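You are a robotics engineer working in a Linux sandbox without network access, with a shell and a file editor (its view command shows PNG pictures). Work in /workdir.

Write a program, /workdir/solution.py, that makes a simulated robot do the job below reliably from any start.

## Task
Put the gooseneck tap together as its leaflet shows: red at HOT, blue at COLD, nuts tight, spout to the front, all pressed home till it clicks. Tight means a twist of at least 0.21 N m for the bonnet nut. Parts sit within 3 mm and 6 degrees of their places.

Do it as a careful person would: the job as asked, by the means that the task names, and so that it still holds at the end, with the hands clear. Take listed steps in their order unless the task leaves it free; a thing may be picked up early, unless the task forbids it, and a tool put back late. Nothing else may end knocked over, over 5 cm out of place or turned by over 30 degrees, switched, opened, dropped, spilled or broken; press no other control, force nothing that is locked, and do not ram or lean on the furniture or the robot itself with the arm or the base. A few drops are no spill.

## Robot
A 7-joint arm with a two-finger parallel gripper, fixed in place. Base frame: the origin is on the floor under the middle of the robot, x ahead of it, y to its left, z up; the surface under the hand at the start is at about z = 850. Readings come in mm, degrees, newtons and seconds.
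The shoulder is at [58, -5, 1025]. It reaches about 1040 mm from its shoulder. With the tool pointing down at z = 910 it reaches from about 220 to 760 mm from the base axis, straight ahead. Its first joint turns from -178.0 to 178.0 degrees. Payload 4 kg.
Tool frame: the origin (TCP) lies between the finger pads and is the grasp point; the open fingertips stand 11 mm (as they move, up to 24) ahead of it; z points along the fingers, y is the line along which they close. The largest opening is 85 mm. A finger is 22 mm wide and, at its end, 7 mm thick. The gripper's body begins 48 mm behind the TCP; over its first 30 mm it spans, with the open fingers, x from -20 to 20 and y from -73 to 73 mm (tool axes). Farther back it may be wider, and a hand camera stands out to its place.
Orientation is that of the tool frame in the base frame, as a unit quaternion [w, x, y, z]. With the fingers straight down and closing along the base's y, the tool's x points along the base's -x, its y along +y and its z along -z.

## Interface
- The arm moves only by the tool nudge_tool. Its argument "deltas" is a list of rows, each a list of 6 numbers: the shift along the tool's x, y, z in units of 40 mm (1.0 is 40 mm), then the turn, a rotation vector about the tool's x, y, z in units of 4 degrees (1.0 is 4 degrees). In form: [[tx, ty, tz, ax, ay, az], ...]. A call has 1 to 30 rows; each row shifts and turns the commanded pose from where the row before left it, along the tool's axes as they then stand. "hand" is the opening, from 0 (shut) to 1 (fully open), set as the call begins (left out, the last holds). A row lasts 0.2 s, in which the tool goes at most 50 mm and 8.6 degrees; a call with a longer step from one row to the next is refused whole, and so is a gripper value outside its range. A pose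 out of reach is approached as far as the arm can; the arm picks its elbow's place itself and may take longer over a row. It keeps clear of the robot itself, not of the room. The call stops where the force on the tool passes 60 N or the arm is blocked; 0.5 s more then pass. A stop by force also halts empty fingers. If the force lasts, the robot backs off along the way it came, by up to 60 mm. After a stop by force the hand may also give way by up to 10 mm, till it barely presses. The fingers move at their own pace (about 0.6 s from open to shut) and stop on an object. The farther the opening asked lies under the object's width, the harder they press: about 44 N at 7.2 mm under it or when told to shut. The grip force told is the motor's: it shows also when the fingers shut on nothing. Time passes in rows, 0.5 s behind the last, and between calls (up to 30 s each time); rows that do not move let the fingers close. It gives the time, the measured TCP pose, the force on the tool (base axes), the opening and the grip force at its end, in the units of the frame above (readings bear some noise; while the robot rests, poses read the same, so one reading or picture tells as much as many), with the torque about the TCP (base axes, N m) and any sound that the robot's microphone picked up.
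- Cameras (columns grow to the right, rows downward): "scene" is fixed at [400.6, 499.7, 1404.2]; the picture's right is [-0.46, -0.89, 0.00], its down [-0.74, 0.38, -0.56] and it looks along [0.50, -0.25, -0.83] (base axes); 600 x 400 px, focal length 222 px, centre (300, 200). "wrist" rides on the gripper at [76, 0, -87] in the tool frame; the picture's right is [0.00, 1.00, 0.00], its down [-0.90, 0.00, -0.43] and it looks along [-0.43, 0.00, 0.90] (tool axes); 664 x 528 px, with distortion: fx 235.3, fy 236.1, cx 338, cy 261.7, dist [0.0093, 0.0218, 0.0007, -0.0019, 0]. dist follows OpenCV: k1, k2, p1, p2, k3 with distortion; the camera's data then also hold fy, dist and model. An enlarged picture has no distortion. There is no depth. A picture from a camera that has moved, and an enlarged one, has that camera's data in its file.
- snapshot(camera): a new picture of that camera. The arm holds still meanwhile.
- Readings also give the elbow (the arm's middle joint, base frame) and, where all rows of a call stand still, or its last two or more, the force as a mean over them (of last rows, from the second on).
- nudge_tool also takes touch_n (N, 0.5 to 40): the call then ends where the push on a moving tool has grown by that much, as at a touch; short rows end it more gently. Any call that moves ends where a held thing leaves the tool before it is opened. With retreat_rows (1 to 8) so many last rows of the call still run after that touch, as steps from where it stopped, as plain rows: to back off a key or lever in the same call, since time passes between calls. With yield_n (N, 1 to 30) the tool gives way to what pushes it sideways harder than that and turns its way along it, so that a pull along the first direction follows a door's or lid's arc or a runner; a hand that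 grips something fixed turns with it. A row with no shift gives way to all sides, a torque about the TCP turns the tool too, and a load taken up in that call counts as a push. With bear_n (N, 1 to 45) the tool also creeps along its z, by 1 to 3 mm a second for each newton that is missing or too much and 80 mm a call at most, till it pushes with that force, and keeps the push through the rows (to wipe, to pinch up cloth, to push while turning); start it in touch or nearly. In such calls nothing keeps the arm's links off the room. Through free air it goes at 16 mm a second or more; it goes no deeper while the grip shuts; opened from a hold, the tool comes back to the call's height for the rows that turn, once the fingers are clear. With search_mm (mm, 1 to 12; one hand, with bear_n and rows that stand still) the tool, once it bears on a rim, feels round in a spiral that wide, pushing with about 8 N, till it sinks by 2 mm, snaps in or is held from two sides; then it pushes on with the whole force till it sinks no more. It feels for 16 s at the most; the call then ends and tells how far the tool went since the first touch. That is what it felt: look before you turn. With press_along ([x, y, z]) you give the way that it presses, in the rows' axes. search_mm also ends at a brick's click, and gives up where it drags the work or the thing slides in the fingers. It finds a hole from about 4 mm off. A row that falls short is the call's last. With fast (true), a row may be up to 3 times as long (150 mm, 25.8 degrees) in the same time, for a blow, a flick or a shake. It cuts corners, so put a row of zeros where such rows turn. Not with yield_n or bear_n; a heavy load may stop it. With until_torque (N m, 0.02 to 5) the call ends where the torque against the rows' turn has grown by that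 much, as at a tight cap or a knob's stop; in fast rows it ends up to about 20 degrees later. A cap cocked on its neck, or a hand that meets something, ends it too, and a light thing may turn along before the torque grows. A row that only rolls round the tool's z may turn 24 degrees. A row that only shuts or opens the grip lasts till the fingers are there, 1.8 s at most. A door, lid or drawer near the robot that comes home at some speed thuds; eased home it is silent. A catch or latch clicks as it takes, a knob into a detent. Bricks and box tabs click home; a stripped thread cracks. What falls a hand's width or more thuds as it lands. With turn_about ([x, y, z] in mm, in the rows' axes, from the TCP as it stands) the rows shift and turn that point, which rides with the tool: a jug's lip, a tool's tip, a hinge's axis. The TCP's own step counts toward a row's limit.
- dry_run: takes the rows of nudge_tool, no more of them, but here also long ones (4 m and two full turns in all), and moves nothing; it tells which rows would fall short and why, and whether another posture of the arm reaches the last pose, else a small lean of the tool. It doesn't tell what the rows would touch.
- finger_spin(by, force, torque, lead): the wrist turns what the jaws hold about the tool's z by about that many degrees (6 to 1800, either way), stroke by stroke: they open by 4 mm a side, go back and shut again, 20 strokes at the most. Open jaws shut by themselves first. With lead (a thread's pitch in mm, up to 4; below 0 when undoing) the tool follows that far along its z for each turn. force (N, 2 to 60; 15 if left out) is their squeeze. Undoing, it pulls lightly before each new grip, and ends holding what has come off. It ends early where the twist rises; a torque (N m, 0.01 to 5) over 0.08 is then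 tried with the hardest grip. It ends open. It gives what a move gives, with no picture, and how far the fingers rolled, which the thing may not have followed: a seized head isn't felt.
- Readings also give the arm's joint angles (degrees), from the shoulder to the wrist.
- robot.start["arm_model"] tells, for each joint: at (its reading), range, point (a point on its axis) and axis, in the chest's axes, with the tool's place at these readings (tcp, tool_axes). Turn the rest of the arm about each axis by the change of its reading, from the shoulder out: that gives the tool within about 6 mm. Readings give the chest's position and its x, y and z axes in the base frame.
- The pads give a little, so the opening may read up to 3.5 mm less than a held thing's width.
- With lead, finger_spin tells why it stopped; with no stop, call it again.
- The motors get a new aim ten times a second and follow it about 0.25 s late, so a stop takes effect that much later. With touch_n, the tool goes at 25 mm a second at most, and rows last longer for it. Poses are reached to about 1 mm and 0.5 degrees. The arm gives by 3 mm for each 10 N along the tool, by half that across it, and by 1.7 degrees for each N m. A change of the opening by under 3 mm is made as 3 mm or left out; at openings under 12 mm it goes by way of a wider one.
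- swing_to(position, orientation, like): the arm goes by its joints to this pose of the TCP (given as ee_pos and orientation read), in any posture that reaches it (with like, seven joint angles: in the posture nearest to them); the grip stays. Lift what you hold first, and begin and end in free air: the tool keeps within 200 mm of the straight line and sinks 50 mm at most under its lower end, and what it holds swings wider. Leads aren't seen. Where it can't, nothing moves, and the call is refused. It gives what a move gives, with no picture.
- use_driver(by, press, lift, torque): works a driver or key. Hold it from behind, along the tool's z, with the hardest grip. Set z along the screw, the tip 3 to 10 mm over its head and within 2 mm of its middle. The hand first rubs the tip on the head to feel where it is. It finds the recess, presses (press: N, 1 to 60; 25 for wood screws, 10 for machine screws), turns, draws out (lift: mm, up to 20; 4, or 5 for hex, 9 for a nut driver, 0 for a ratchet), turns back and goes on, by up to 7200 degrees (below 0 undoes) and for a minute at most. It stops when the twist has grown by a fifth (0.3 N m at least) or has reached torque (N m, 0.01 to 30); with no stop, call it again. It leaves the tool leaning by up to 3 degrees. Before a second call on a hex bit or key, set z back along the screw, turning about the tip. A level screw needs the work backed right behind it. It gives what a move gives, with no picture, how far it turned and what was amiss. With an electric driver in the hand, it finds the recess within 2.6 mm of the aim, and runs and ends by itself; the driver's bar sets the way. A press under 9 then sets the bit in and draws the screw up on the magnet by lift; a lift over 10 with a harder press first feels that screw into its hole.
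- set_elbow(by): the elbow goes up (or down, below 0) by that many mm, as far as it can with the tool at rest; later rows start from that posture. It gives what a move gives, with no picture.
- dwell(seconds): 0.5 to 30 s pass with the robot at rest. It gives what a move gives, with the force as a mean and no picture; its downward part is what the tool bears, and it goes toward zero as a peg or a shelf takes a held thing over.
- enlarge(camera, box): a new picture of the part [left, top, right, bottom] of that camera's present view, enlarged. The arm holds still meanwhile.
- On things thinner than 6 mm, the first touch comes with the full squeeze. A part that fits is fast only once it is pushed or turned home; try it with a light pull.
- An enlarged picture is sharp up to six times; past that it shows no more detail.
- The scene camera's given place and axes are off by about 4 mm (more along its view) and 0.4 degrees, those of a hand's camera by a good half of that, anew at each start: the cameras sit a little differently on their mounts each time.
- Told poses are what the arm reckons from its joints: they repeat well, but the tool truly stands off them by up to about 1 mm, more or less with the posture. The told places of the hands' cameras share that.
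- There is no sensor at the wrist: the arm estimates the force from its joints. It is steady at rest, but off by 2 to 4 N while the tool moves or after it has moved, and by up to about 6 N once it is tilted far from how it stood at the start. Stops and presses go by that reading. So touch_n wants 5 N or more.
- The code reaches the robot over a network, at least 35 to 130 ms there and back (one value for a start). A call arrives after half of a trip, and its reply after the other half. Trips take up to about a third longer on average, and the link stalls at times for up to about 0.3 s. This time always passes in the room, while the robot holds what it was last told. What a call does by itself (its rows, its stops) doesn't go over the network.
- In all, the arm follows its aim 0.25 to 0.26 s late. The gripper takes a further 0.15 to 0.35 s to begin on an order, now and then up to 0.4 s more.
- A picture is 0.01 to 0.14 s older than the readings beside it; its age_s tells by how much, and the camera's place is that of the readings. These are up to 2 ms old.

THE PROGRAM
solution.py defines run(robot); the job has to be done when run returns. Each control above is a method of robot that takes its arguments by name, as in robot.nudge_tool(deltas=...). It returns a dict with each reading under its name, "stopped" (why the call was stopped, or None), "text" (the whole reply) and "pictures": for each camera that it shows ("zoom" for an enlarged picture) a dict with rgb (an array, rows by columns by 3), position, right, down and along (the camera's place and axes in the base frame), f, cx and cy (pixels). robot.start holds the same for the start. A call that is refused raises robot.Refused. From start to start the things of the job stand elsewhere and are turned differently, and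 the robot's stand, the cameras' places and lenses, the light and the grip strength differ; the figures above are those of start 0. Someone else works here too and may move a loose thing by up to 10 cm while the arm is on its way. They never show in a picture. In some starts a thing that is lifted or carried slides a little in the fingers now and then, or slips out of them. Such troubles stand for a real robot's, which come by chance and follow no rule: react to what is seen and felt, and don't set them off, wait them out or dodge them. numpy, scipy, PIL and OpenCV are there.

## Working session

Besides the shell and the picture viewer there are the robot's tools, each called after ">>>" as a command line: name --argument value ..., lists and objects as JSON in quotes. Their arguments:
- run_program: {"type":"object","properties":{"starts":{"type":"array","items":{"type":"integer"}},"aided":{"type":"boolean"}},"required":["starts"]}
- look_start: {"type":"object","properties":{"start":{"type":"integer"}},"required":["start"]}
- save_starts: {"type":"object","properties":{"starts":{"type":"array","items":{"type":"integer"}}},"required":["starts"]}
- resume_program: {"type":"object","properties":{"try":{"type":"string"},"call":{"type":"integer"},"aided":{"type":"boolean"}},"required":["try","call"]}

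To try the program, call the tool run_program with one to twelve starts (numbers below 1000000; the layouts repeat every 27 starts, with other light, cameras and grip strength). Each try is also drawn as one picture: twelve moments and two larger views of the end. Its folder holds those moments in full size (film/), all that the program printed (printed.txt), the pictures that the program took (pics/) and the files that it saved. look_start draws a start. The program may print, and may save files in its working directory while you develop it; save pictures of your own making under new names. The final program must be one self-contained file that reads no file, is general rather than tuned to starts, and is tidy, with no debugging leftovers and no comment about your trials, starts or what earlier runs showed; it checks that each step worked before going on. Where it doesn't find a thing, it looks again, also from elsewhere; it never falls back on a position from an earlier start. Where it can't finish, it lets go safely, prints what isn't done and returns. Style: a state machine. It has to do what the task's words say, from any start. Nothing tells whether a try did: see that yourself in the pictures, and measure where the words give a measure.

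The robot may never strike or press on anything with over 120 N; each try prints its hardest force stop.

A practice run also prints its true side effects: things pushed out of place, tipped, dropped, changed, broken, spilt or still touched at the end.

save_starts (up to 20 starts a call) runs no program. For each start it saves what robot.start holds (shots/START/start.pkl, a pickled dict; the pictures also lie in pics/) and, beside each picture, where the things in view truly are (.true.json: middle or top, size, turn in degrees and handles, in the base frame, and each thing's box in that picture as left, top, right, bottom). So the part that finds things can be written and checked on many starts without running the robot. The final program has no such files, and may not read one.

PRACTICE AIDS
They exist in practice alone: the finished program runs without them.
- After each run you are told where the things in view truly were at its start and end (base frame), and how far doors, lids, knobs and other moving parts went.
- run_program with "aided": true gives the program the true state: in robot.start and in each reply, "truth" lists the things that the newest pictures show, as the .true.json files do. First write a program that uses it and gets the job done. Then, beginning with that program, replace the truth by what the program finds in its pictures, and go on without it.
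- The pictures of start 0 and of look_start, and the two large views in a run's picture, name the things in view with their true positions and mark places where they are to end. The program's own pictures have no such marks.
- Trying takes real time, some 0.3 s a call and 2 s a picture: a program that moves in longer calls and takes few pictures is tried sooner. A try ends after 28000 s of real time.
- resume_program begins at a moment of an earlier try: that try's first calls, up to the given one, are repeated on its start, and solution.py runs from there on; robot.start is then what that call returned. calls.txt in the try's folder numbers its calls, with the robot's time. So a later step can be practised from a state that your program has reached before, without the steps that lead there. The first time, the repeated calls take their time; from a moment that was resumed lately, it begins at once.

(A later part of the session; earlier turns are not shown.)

```bash
cd /workdir; wc -l src/*.py; cat src/j_job.py
```

```text
  250 src/a_geometry.py
  186 src/b_models.py
  233 src/c_vision.py
  137 src/d_arm.py
  142 src/e_bench.py
  119 src/f_eye.py
  129 src/g_finder.py
  135 src/h_planner.py
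  400 src/j_job.py
 1731 total


# ---------------------------------------------------------------------------------------------
# The job
# ---------------------------------------------------------------------------------------------

State = enum.Enum("State", "SURVEY NEXT LOCATE PICK SET_DOWN INSERT SCREW CHECK PRESS INSPECT RECOVER GIVE_UP DONE")


class Job:
    """The state machine. Each state has a method of its name, which returns the next state."""
    WHOLE_BENCH = (530, 110), (260, 600)    # its middle and half its size
    PATIENCE = 7                            # the setbacks that one step may have
    TIGHT = 0.45                            # N m

    def __init__(self, robot):
        self.robot, self.arm = robot, Arm(robot)
        self.bench = Bench(self.arm)
        self.eye, self.finder, self.planner = Eye(self.arm, self.bench), Finder(self.bench), Planner(self.bench)
        self.leaflet, self.body = Thing(LEAFLET), Part(BODY_KIND)
        self.loose = [Part(kind) for kind, _ in STEPS]
        self.bench.things = [self.leaflet, self.body] + self.loose
        self.mounted = []    # a Placed solid for each step that is done
        self.spots = []      # level places that parts have been taken from
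        self.part = self.plan = None
        self.setbacks = self.presses = self.sweeps = 0
        self.clicked = self.tight = False
        self.trouble = None

    def run(self):
        state = State.SURVEY
        while state is not State.DONE:
            note("==", state.name, self.part and self.part.kind.name)  #dev
            try:
                state = getattr(self, state.name.lower())()
            except (Setback, self.robot.Refused) as trouble:
                note("!! SETBACK", state.name, self.part and self.part.kind.name, trouble, loud=True)  #dev
                self.trouble, self.setbacks = trouble, self.setbacks + 1
                state = State.RECOVER if self.setbacks <= self.PATIENCE else State.GIVE_UP

    @property
    def place(self):
        """Where the part of this step belongs, in the body's frame."""
        kind, (x, y) = STEPS[len(self.mounted)]
        return Pose((x, y, kind.seat))

    @property
    def seat(self):
        return self.body.pose @ self.place

    @property
    def carried(self):
        return self.arm.tool @ self.bench.grasp

    @property
    def gap(self):
        """How far the held part is over its seat."""
        return self.carried.p[2] - self.seat.p[2]

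    # ----- looking for things -----

    def sweep(self):
        """Pictures of the whole bench, each time from another side."""
        self.sweeps += 1
        x = 520 if self.leaflet.pose is None else np.clip(self.leaflet.pose.p[0] - 170, 430, 570)
        return self.eye.sweep(x, -90 if self.sweeps % 2 else 90)

    def review(self, part, views, centre, half):
        """Finds the part anew in wide views, and with it all else that is no longer where it was."""
        astray = [(part, centre, half)]
        for other in [self.body] + self.loose:
            if other in self.bench.standing(part) and sum(v.inside(v.project(other.middle), 40) for v in views) > 1:
                if self.finder.fit(other, other.pose, views, 3)[0] < Finder.LIKELY:
                    astray.append((other, other.middle[:2], (120, 120)))
        for other, _, _ in astray:
            other.pose = None
        for other, centre, half in sorted(astray, key=lambda a: -a[0].shape.radius):
            self.finder.find([other], views, centre, half)

    def pin_down(self, part):
        """Finds the part exactly: where it was last, or else around there, or else anywhere on the bench."""
        def confirmed():
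            radius = min(part.shape.radius + 14, 90)
            return part.pose is not None and self.finder.confirm(part, self.eye.looks(part.middle, radius))

        if confirmed():
            return
        areas = [self.WHOLE_BENCH] if part.pose is None else [(part.middle[:2], (135, 135)), self.WHOLE_BENCH]
        for area in areas:
            part.decoys = []
            views = self.sweep() if area is self.WHOLE_BENCH else self.eye.looks(np.r_[area[0], self.bench.table + 20], 130, 340)
            part.upright &= self.setbacks == 0
            self.review(part, views, *area)
            while part.pose is not None and len(part.decoys) < 4:
                if confirmed():
                    return
                part.decoys.append(part.middle)
                self.finder.find([part], views, *area)
        raise Setback(f"the {part.kind.name} is not to be found")

    def body_is_still(self, view):
        """Corrects the body's pose by one picture; tells whether it stands where it stood."""
        body, others = self.body, self.finder.screens(self.body)
        score, near = search(body.shape, [body.pose], [view], 6, 1, others)[0]
        pose = refine(body.shape, near, [view], (0.3, 0.3, 0.02, 0.01, 0.01, 0.3), others, (1, 0.6, 0.4), body.pose)
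        note("body", round(score, 2), round(quality(body.shape, pose, [view], others), 2), near.p - body.pose.p, pose.p - body.pose.p, round(pose.yaw - body.pose.yaw, 2))  #dev
        if score < 0.22 or norm(near.p - body.pose.p) > 2.5:
            return False
        body.pose = pose
        return True

    # ----- moves that several states use -----

    def go_over(self, tools, opening, lift=0):
        """Goes over the handiest of these tool poses that there is a way to; gives its index."""
        for index in self.planner.handiest(tools, opening, self.bench.obstacles(self.part))[:5]:
            if self.bench.travel(self.bench.above(tools[index], lift)):
                return index
        raise Setback("there is no way to the place")

    def let_go(self, spare=7):
        self.part.pose, self.bench.held = self.carried, None
        self.arm.set_hand(self.part.kind.width + spare)
        self.bench.withdraw()

    def holds(self):
        return abs(self.arm.opening - self.part.kind.width) < 5

    def draw_from_holder(self):
        """Sets the held part upright, so that it does not wedge, and draws it out slowly."""
        part, arm = self.part, self.arm
        if part.stowed:
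            self.bench.things.append(Thing(part.kind.holder, Pose(part.pose.p)))
            part.shape, part.stowed = part.kind.shape, False
        upright = arm.aim.turned(rotation_onto(part.pose.axis, UP), part.pose @ (0, 0, 11))
        arm.move(upright.shifted(UP * 2), 1)
        arm.move(upright.shifted(UP * 28), 2)

    def feed(self, tool):
        """Lowers the held part into its seat until it bears, and feels for the opening if it meets a rim."""
        kind, arm = self.part.kind, self.arm
        aside = self.body.pose.R @ -Y_AXIS * kind.sidestep
        if not arm.move(tool.shifted(aside + UP * (kind.entry + 4)), 5, touch_n=8):
            raise Setback("something is in the way over the seat")
        arm.move(tool.shifted(UP * (kind.entry + 3)))
        for _ in range(2):
            arm.move(arm.aim.shifted(-UP * (self.gap + 2)), 2.5, touch_n=6)
            note("touch at gap", round(self.gap, 1), self.seat.local(self.carried.p))  #dev
            if self.gap < kind.engaged or not self.holds():
                break
            arm.press(12, search_mm=4)
        if self.gap > kind.engaged or not self.holds():
            raise Setback("the part has not gone in")

    def push_home(self):
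        """Presses the held part until it clicks or is down; a keyed part is turned to and fro if it sticks."""
        kind, arm = self.part.kind, self.arm
        clicks = arm.clicks
        for force in np.unique(np.minimum((22, 30, 38, 45), kind.press)):
            if arm.clicks == clicks:
                arm.press(float(force))
        for turn in (5, -10, 15, -20, 10) if kind.period == 180 else ():
            if self.gap > 1.5:
                arm.press(kind.press, blend(arm.aim, arm.aim.turned(rot(UP * turn), self.carried.p), 5, 1))
        note("pressed to gap", round(self.gap, 1), self.seat.local(self.carried.p), arm.clicks - clicks)  #dev
        self.clicked = arm.clicks > clicks
        arm.press(1.5)

    # ----- the states -----

    def survey(self):
        """Finds the leaflet and the body, calibrates the camera on the body, and finds the loose parts."""
        self.bench.go_home()
        self.eye.error = Pose()
        views, scene = self.sweep(), self.robot.start["pictures"]["scene"]
        self.leaflet.pose = self.finder.find_leaflet(views + [View(scene, told_pose(scene))])
        if not self.finder.find([self.body], views, *self.WHOLE_BENCH):
            raise Setback("the tap body is not to be found")
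        if self.eye.calibrate(self.body) < Finder.FOUND:
            raise Setback("the tap body does not look as it should")
        note("calibrated", self.eye.error.p, rotvec(self.eye.error.R), self.body.pose.p, self.body.pose.yaw, self.leaflet.pose.p)  #dev
        for view in views:
            view.camera = view.camera @ self.eye.error
        for kind in sorted({part.kind for part in self.loose}, key=lambda kind: -kind.shape.radius):
            found = self.finder.find([part for part in self.loose if part.kind is kind], views, *self.WHOLE_BENCH)
            if found and kind is SPOUT_KIND:
                self.bench.headroom = 70
        return State.NEXT

    def next(self):
        """Takes up the leaflet's next step."""
        self.setbacks = self.presses = 0
        self.clicked = self.tight = False
        if len(self.mounted) == len(STEPS):
            return State.INSPECT
        parts = [part for part in self.loose if part.kind is STEPS[len(self.mounted)][0]]
        self.part = min(parts, key=lambda part: np.inf if part.pose is None else norm(part.pose.p))
        return State.LOCATE

    def locate(self):
        self.pin_down(self.part)
        return State.PICK

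    def pick(self):
        """Takes the part by a grip that serves to put it in, or else to lay it down a better way."""
        part, arm, bench = self.part, self.arm, self.bench
        plans = self.planner.plans_to_seat(part, self.seat)
        if not plans and part.pose.tilt > 45:
            plans = self.planner.plans_to_turn(part, self.spots[-6:] + [np.r_[part.middle[:2], part.points[:, 2].min()]])
        for self.plan in plans[:6]:
            arm.set_hand(self.plan.opening)
            if bench.travel(bench.above(part.pose @ self.plan.grip)):
                break
        else:
            raise Setback(f"there is no way to grip the {part.kind.name}")
        grip = self.plan.grip
        note("plan", round(self.plan.cost), grip.p, round(grip.yaw), round(180 - grip.tilt), self.plan.opening, self.plan.goal and self.plan.goal.p)  #dev
        lowest = (part.pose @ grip @ hand_at(round(arm.opening)).corners)[:, 2].min()
        arm.move((part.pose @ grip).shifted(UP * (part.points[:, 2].max() + 14 - lowest)), 5, touch_n=8)
        view, others = self.eye.take(part.middle, part.shape.radius + 8), self.finder.screens(part)
        pose = refine(part.shape, part.pose, [view], (0.3, 0.3, 0.05, 0.1, 0.1, 1), others, (1, 0.6, 0.4))
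        note("hover", round(self.finder.score(part, pose, [view]), 2), pose.p - part.pose.p)  #dev
        if self.finder.score(part, pose, [view]) < Finder.LIKELY:
            raise Setback(f"the {part.kind.name} is not where it was")
        part.pose, part.upright, tool = pose, False, pose @ grip
        arm.move(tool, 4, touch_n=8)
        if arm.tool.p[2] < tool.p[2] + 2:
            arm.set_hand(0)
        if not self.holds():
            part.failed_grips.append(tool.R[:, 1])
            raise Setback(f"the fingers have not got the {part.kind.name}")
        grasp = arm.tool.inverse() @ part.pose
        bench.held, bench.grasp = part, grasp.shifted(-Y_AXIS * (grasp @ (UP * np.mean(part.kind.grip)))[1])
        if part.kind.holder and part.pose.tilt < 20:
            self.draw_from_holder()
        elif part.pose.tilt < 1 and part.pose.p[2] < bench.table + TRAY_RIM and part.shape.radius > 15:
            self.spots.append(part.pose.p)
        bench.withdraw()
        if not self.holds():
            raise Setback(f"the {part.kind.name} has slipped out")
        return State.INSERT if self.plan.goal is None else State.SET_DOWN

    def set_down(self):
        """Lays the held part down as planned, to take it again by a better grip."""
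        tool = self.plan.goal @ self.plan.grip
        self.go_over([tool], self.arm.opening + 10)
        self.arm.move(tool.shifted(-UP * 0.5), 3, touch_n=7)
        if not self.holds():
            raise Setback("the part has slipped out")
        self.let_go(10)
        self.part.pose = self.part.pose.shifted(UP * (self.plan.goal.p[2] - self.part.pose.p[2]))
        self.part.failed_grips = []
        return State.LOCATE

    def insert(self):
        """Carries the part over its seat, looks at both, and puts it in."""
        kind, arm, bench = self.part.kind, self.arm, self.bench
        aside = Pose(-Y_AXIS * kind.sidestep)
        for _ in range(3):
            tools = [self.seat @ aside @ spun(turn) @ bench.grasp.inverse() for turn in kind.seatings]
            turn = kind.seatings[self.go_over(tools, arm.opening + 7, kind.entry + 15)]
            if self.finder.in_hand(self.eye.take(self.carried @ kind.shape.middle, kind.shape.radius + 10)) < 0.15:
                raise Setback("the part is not to be seen in the hand")
            if self.carried.tilt < 3:
                break
        if not self.body_is_still(self.eye.take(self.body.pose @ (self.place.p[0] / 3, 0, 65), 75)):
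            self.pin_down(self.body)
            raise Setback("the tap body was not where it had been")
        self.feed(self.seat @ spun(turn) @ bench.grasp.inverse())
        if kind is not NUT_KIND:
            self.push_home()
        elif arm.tool.tilt > 177:
            return State.SCREW
        self.let_go()
        return State.CHECK

    def screw(self):
        """Runs the nut down its thread, and tightens it with the hardest grip."""
        part, arm, bench = self.part, self.arm, self.bench
        if not bench.held:
            nut = spun(part.pose.yaw, np.r_[self.seat.p[:2], part.pose.p[2]])
            grips = [Pose(UP * (NUT_KIND.grip[0] + fingertip(NUT_KIND.width)), pointing_down(side)) for side in NUT_KIND.sides]
            arm.set_hand(NUT_KIND.width + 13)
            grip = grips[self.go_over([nut @ grip for grip in grips], arm.opening)]
            if not arm.move(nut @ grip, 4, touch_n=8):
                raise Setback("the fingers have not got round the nut")
            arm.set_hand(0)
            bench.held, bench.grasp = part, grip.inverse()
        for _ in range(4):
            arm.call("finger_spin", by=1440, force=15, torque=0.3, lead=1.6)
            if arm.stopped:
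                break
        note("spun to gap", round(self.gap, 1), self.seat.local(self.carried.p))  #dev
        slack = arm.moment[2]
        arm.set_hand(0)
        for _ in range(7):
            arm.follow([arm.aim.turned(rot(-UP * 3), self.carried.p)])
            self.tight = min(arm.moment[2], arm.moment[2] - slack + 0.05) > self.TIGHT
            if self.tight:
                break
        note("tight", self.tight, arm.moment[2], slack)  #dev
        self.let_go(13)
        return State.CHECK

    def check(self):
        """Looks whether the part is home, and if it is not, what is left to do."""
        part, kind, body = self.part, self.part.kind, self.body
        part.pose = spun(part.pose.yaw, self.seat.p)
        views = self.eye.looks(body.pose @ (self.place.p[0] / 2, 0, 85), 80)
        if not self.finder.confirm(body, views):
            part.pose = None
            self.pin_down(body)
            part.pose = self.seat
            raise Setback("the tap body was not where it had been")
        score, part.pose = self.finder.in_seat(part, self.seat, views)
        gap, askew = part.pose.p[2] - self.seat.p[2], min(abs(wrap(part.pose.yaw - self.seat.yaw - turn)) for turn in kind.seatings)
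        note("check", round(score, 2), self.seat.local(part.pose.p), round(part.pose.tilt, 1), round(askew, 1), self.clicked, self.tight)  #dev
        if score < Finder.LIKELY:
            part.pose = Pose(np.r_[self.seat.p[:2], self.bench.table])
            return State.LOCATE
        down, self.presses = gap < 1.8, self.presses + 1
        if down and (self.tight if kind is NUT_KIND else self.clicked or not kind.clicks or self.presses > 2):
            self.mounted.append(Placed(kind.shape, spun(part.pose.yaw - body.pose.yaw, self.place.p)))
            body.shape = Shape(BODY.solids + self.mounted, BODY.lines)
            self.loose.remove(part)
            self.bench.things.remove(part)
            return State.NEXT
        if self.presses > 6:
            self.setbacks = self.PATIENCE
            raise Setback(f"the {kind.name} does not go home")
        if gap < kind.engaged + 2 and kind is NUT_KIND:
            return State.SCREW
        return State.PRESS if gap < kind.engaged + 2 and kind.flat_top and self.presses % 3 else State.PICK

    def press(self):
        """Presses on the part's top with the shut fingers."""
        arm, top = self.arm, np.r_[self.seat.p[:2], self.part.points[:, 2].max()]
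        arm.set_hand(0)
        tools = [Pose(top + UP * fingertip(0), pointing_down(yaw)) for yaw in ALL_ROUND]
        tool, clicks = tools[self.go_over(tools, 0, 20)], arm.clicks
        arm.move(tool.shifted(-UP * 4), 3, touch_n=6)
        for force in (25, 35, 45):
            if arm.clicks == clicks:
                arm.press(force)
        self.clicked |= arm.clicks > clicks
        self.bench.withdraw()
        return State.CHECK

    def inspect(self):
        """A last look at the whole tap, which also leaves the hand clear of it."""
        self.part = None
        views = self.eye.looks(self.body.pose @ (0, -15, 110), 100, 300)
        if not self.finder.confirm(self.body, views):
            self.pin_down(self.body)
        print("The tap is put together.")
        return State.DONE

    def recover(self):
        """Backs off after a setback, and goes on from what the hand still holds."""
        part, arm, bench = self.part, self.arm, self.bench
        arm.wait(2)
        if bench.held and not self.holds():
            part.pose, bench.held = self.carried, None
            part.pose = part.pose if self.at_seat() else Pose(np.r_[part.middle[:2], bench.table])
        if part and not bench.held:
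            arm.set_hand(max(arm.opening, part.kind.width + 7))
        bench.withdraw()
        if self.setbacks % 3 == 2:
            bench.go_home()
        if self.body.pose is None and part:
            self.pin_down(self.body)
        if bench.held:
            return State.INSERT if self.plan.goal is None else State.SET_DOWN
        if part:
            return State.CHECK if self.at_seat() else State.LOCATE
        return State.INSPECT if self.mounted else State.SURVEY

    def at_seat(self):
        pose = self.part.pose
        return pose is not None and norm(pose.p[:2] - self.seat.p[:2]) < 10 and pose.p[2] > self.seat.p[2] - 10

    def give_up(self):
        """Puts down what the hand holds, where it was taken from, and tells what is not done."""
        try:
            if self.bench.held:
                self.bench.withdraw()
                tool = self.part.pose @ self.plan.grip
                if self.bench.travel(self.bench.above(tool)):
                    self.arm.move(tool, 4, touch_n=7)
                    self.let_go()
            self.bench.withdraw()
        except (Setback, self.robot.Refused):
            pass
        missing = ", ".join(kind.name for kind, _ in STEPS[len(self.mounted):]) or "the last look"
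        print(f"Stopped, because {self.trouble}. Not done: {missing}.")
        return State.DONE


def run(robot):
    Job(robot).run()
```

```bash
cd /workdir; cat src/h_planner.py; cat src/e_bench.py
```

```text
# ---------------------------------------------------------------------------------------------
# Choosing grips
# ---------------------------------------------------------------------------------------------

Plan = collections.namedtuple("Plan", "cost grip opening direct")


class Planner:
    """A grip is the tool's pose in the part's frame. The hand always comes straight down to it."""
    STEEPEST = 62    # the most that the hand may be pitched close to the table

    def __init__(self, bench):
        self.bench, self.kinematics = bench, bench.arm.kinematics

    def strain(self, tool, opening, obstacles):
        """How awkward it is to come down to this pose: 0 if easy, infinite if it can't be done."""
        room = min(obstacles.from_hand(tool.shifted(UP * rise), opening) for rise in (0, 20, 45, 80))
        if room < 1:
            return np.inf
        margin = min(self.kinematics.margin(self.kinematics.posture(tool.shifted(UP * rise))) for rise in (0, 85))
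        return np.inf if margin < 7 else max(0, 25 - margin) + 4 * max(0, 9 - room)

    def handiest(self, tools, opening, obstacles):
        """The indices of those tool poses that can be reached, the handiest first."""
        costs = [self.strain(tool, opening, obstacles) + 0.02 * abs(wrap(tool.yaw - self.bench.arm.tool.yaw))
                 for tool in tools]
        return [i for i in np.argsort(costs) if costs[i] < np.inf]

    @staticmethod
    def sides(part):
        """The headings of the hand, in the part's frame, at which the fingers can close on it level."""
        kind, high_side = part.kind, heading(part.pose.R[2])
        if not 14 < part.pose.tilt < 166:
            return kind.sides
        return [side for side in (high_side, high_side + 180) if kind.sides is ALL_ROUND] or [
            side for side in kind.sides + kind.spare_sides if abs(wrap(side - high_side, 180)) < 16]

    def grip(self, part, side, pitch, rest, drop):
        """The grip from that direction at which the pads cover most of the part, or None. The fingertips stay
        off the surface it lies on, and reach at most `drop` under zero when it is brought to the pose `rest`."""
        kind, R = part.kind, pointing_down(side, pitch)
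        if angle_between(part.pose.R @ R[:, 2], -UP) > self.STEEPEST:
            return None
        tip = fingertip(kind.width)
        across, depth = (g.ravel() for g in np.meshgrid(np.arange(-14, 14.1, 1), np.arange(-3, 14.1, 0.5)))
        places = UP * np.mean(kind.grip) - np.outer(across, R[:, 0]) - np.outer(tip - depth, R[:, 2])
        corners = places[:, None] + np.array([(-PAD_HALF_WIDTH, 0, tip), (PAD_HALF_WIDTH, 0, tip)]) @ R.T
        on_pad = (np.outer(np.linspace(*kind.grip, 9), UP) - places[:, None]) @ R
        margins = np.minimum(PAD_HALF_WIDTH - np.abs(on_pad[..., 0]), tip - on_pad[..., 2])
        contact = np.clip(margins / 3, 0, 1).mean(1) * np.ptp(kind.grip)
        under = np.maximum(-(rest @ corners)[..., 2].min(1), 0)
        allowed = (under <= drop + 0.01) & ((part.pose @ corners)[..., 2].min(1) > part.points[:, 2].min() + 1.2)
        merit = contact - 0.3 * under - 0.05 * np.hypot(across, depth - 8)
        merit[~allowed | (contact < 2.5)] = -np.inf
        grip = Pose(places[merit.argmax()], R)
        clear = hand_at(round(kind.width + 7)).distance(grip.local(kind.shape.surface)) > 0.5
        return grip if clear and merit.max() > -np.inf else None

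    def plan(self, part, grip, obstacles, cost, direct):
        """The plan to take the part by this grip, with the fingers as wide as there is room for."""
        tool, width = part.pose @ grip, part.kind.width
        cost += sum(60 * (tool.R.T @ failed)[1, 1] ** 20 * max(tool.axis @ failed[:, 2], 0) ** 6
                    for failed in part.failed_grips)
        cost += 0.02 * abs(wrap(tool.yaw - self.bench.arm.tool.yaw))
        return min((Plan(cost + self.strain(tool, width + spare, obstacles) + extra, grip, width + spare, direct)
                    for spare, extra in ((13, 0), (7, 6))), key=lambda plan: plan.cost)

    def plans_to_seat(self, part, seat, obstacles):
        """Grips by which the part can be put straight into its seat. The more they lean, the less exact they are."""
        kind, plans, at_seat = part.kind, [], {}
        for lean in (0, 12, 24, 36, 48, 60, 70, 80, 90):
            if min([plan.cost for plan in plans], default=np.inf) < lean ** 2 / 16:
                break
            for pitch, side in itertools.product({-lean, lean}, self.sides(part)):
                grip = self.grip(part, side, pitch, Pose(-UP * kind.grip[0]), 0)
                if grip is None:
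                    continue
                keys = [(pitch, round(side + turn) % 360) for turn in kind.seatings]
                for key, turn in zip(keys, kind.seatings):
                    if key not in at_seat:
                        at_seat[key] = self.strain(seat @ spun(turn) @ grip, kind.width + 7, obstacles)
                cost = lean ** 2 / 16 + min(at_seat[key] for key in keys)
                if cost < np.inf:
                    plans.append(self.plan(part, grip, obstacles, cost, True))
        return plans

    @staticmethod
    def laid(kind, grip, tilt):
        """The part's pose when the hand pitches it to that tilt and it touches a floor at zero."""
        pitch = np.degrees(np.arctan2(-grip.R[2, 0], -grip.R[2, 2]))
        pose = Pose((0, 0, 0), pointing_down(0, pitch - np.copysign(tilt, pitch)) @ grip.R.T)
        return pose.shifted(-np.r_[(pose @ kind.shape.middle)[:2], (pose @ kind.shape.surface)[:, 2].min()])

    def releases(self, part, grip, tilt):
        """Tool poses that set the part down at that tilt, on any of the bench's spots."""
        tool = self.laid(part.kind, grip, tilt) @ grip
        if 180 - tool.tilt > self.STEEPEST:
            return []
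        tool = tool.shifted(UP * max(0, 1.2 - (tool @ hand_at(round(part.kind.width)).corners)[:, 2].min()))
        spots = [spot for spot in self.bench.spots if part.pose.tilt > 20 or norm((spot - part.middle)[:2]) > 40]
        obstacles = self.bench.obstacles(part)
        spots = [spot for spot in spots if obstacles.tree.query(spot + UP * 10)[0] > part.shape.radius + 5]
        spots = sorted(spots, key=lambda spot: norm(spot[:2] - self.bench.HOME.p[:2]))[:5]
        return [spun(yaw, spot) @ tool for spot in spots for yaw in range(0, 360, 30)]

    def plans_to_set_down(self, part, obstacles, toll):
        """Grips by which the part can be set down nearer to upright than it is, or upright at a handier spot."""
        kind, now, plans, at_spot = part.kind, part.pose.tilt, [], {}
        for tilt, lean in itertools.product(kind.releases, (0, 12, 24, 36, 45, 53, 60)):
            base = toll + tilt / 2 + lean ** 2 / 100
            if tilt > max(now - 35, 0) or min([plan.cost for plan in plans], default=np.inf) < base:
                continue
            pitches = {round(sign * (now + way * lean)) for sign in (-1, 1) for way in (-1, 1)}
            for pitch, side in itertools.product([p for p in pitches if abs(p) - tilt <= self.STEEPEST], self.sides(part)):
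                rest = self.laid(kind, Pose((0, 0, 0), pointing_down(side, pitch)), tilt)
                grip = self.grip(part, side, pitch, rest.shifted(-UP * 1.2), 7 if tilt else 1)
                if grip is None:
                    continue
                if (pitch, tilt) not in at_spot:
                    at_spot[pitch, tilt] = min([self.strain(tool, kind.width + 10, obstacles)
                                                for tool in self.releases(part, grip, tilt)], default=np.inf)
                cost = base + (abs(pitch) - tilt) ** 2 / 100 + at_spot[pitch, tilt]
                if cost < np.inf:
                    plans.append(self.plan(part, grip, obstacles, cost, False))
        return plans

    def plans(self, part, seat, toll):
        """All ways to take the part, the handiest first. `toll` is the cost of setting it down on the way."""
        obstacles = self.bench.obstacles(part)
        plans = self.plans_to_seat(part, seat, obstacles)
        if min([plan.cost for plan in plans], default=np.inf) > toll:
            plans += self.plans_to_set_down(part, obstacles, toll)
        return sorted((plan for plan in plans if plan.cost < np.inf), key=lambda plan: plan.cost)


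# ---------------------------------------------------------------------------------------------
# The bench as far as it is known, and clear paths over it
# ---------------------------------------------------------------------------------------------

class Thing:
    def __init__(self, shape, pose=None):
        self.shape, self.pose = shape, pose

    @property
    def middle(self):
        return self.pose @ self.shape.middle

    @property
    def points(self):
        return self.pose @ self.shape.surface


class Part(Thing):
    """A part of the tap. Until it is first taken, its shape includes its holder."""

    def __init__(self, kind):
        super().__init__(Shape(kind.shape.solids + kind.holder.solids) if kind.holder else kind.shape)
        self.kind, self.stowed = kind, bool(kind.holder)
        self.upright = kind.shape.radius > 15    # whether it may be taken to stand as it is assembled
        self.failed_grips = []    # the lines along which the fingers have closed in vain
        self.decoys = []          # places where something only looked like this part

    @property
    def rests(self):
        return self.kind.rests[:1 if self.upright or self.stowed else None]


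class Obstacles:
    def __init__(self, things, floor):
        self.points, self.floor = np.vstack([t.points for t in things] + [np.zeros((1, 3))]), floor
        self.tree = cKDTree(self.points)

    def from_hand(self, tool, opening):
        """The hand's distance from the things; its palm and camera also count against the trays' rims."""
        hand = hand_at(round(opening))
        near = self.points[self.tree.query_ball_point(tool @ (0, 0, -130), 270)]
        lowest = (tool @ hand.corners[hand.corners[:, 2] < -45])[:, 2].min()
        return min(hand.distance(tool.local(near)), lowest - self.floor - TRAY_RIM)

    def from_shape(self, shape, pose):
        return self.tree.query(pose @ shape.surface[::2], distance_upper_bound=60)[0].min() - 2


class Bench:
    """Knows what stands where and what the hand holds, and takes the hand from place to place."""
    ROOM = 18
    HOME = Pose((420, 60, 1200), pointing_down(-150))

    def __init__(self, arm):
        self.arm, self.things, self.table = arm, [], TABLE_HEIGHT
        self.held, self.grasp = None, None
        self.spots = []        # level places that parts have been taken from
        self.headroom = 150    # the height over the table at which things may stand unseen

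    def standing(self, *but):
        return [t for t in self.things if t.pose is not None and t is not self.held and t not in but]

    def obstacles(self, *but):
        return Obstacles(self.standing(*but), self.table)

    def height(self, tool):
        """How far the hand and its load would be over the headroom, at that pose."""
        points = hand_at(round(self.arm.opening)).corners
        if self.held:
            points = np.vstack([points, self.grasp @ self.held.shape.surface])
        return (tool @ points)[:, 2].min() - self.table - self.headroom

    def clearance(self, tool, obstacles):
        """The room around the hand as it is now, with what it holds, if it were at that pose."""
        room = min(obstacles.from_hand(tool, self.arm.opening), self.height(tool))
        return min(room, obstacles.from_shape(self.held.shape, tool @ self.grasp)) if self.held else room

    def above(self, tool, least=0):
        """The first pose straight over this one, higher by `least` at least, that is clear enough to travel from."""
        goal, obstacles = tool.shifted(UP * max(least, self.ROOM - self.height(tool))), self.obstacles()
        while self.clearance(goal, obstacles) < 10:
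            goal = goal.shifted(UP * 10)
        return goal

    def detours(self, start, goal):
        """Lists of corners from start to goal: the straight way first, then ever higher and nearer to the robot."""
        yield [goal]
        for rise, reach in ((0, 900), (40, 900), (90, 680), (40, 600), (140, 600), (90, 480), (200, 520)):
            height = min(max(start.p[2], goal.p[2]) + rise, self.table + 350)
            up, over = (Pose(np.r_[end.p[:2] * min(1, reach / norm(end.p[:2])), max(height, end.p[2])], end.R)
                        for end in (start, goal))
            yield [up, over, goal]
            middle = level(heading(up.p + over.p)) * 460 + UP * height
            yield [up, Pose(middle, pointing_down(heading(middle) + 180)), over, goal]

    def route(self, goal):
        """A clear path to the goal that the arm can follow, as a list of poses; or None."""
        arm, obstacles = self.arm, self.obstacles()
        ends = [(end.p, self.clearance(end, obstacles)) for end in (arm.aim, goal)]

        def clear(pose):
            needed = min([self.ROOM] + [min(room - 1, 9) + 0.1 * norm((pose.p - end)[:2]) for end, room in ends])
            return self.clearance(pose, obstacles) >= needed

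        for corners in self.detours(arm.aim, goal):
            path, start, joints = [], arm.aim, arm.joints
            for corner in corners:
                for long_way in (False, True)[:1 + (abs(wrap(corner.yaw - start.yaw)) > 1)]:
                    leg = blend(start, corner, 24 if self.held else 35, 7.5, long_way)
                    after = arm.kinematics.track(leg[::-2][::-1], joints)
                    if after is not None and all(map(clear, leg)):
                        path, start, joints = path + leg + [corner], corner, after
                        break
                else:
                    break
            else:
                return path + [goal]
        return None

    def travel(self, goal):
        """Takes the hand to the goal; tells whether there was a way."""
        self.arm.raise_elbow()
        path = self.route(goal)
        if path and not self.arm.follow(path):
            raise Setback("the arm was stopped on its way")
        return bool(path)

    def withdraw(self):
        """Lifts the hand straight up until it is clear."""
        self.arm.move(self.above(self.arm.aim), 15)

    def go_home(self):
        """Swings the arm, high over everything, into its upright posture."""
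        arm = self.arm
        reach = min(1, 450 / norm(arm.aim.p[:2]))
        high = Pose(np.r_[arm.aim.p[:2] * reach, self.HOME.p[2]], pointing_down(arm.aim.yaw))
        if not self.travel(high):
            arm.move(Pose(np.r_[arm.aim.p[:2], high.p[2]], arm.aim.R))
        if arm.tool.p[2] > high.p[2] - 30:
            arm.swing_to(self.HOME)
```

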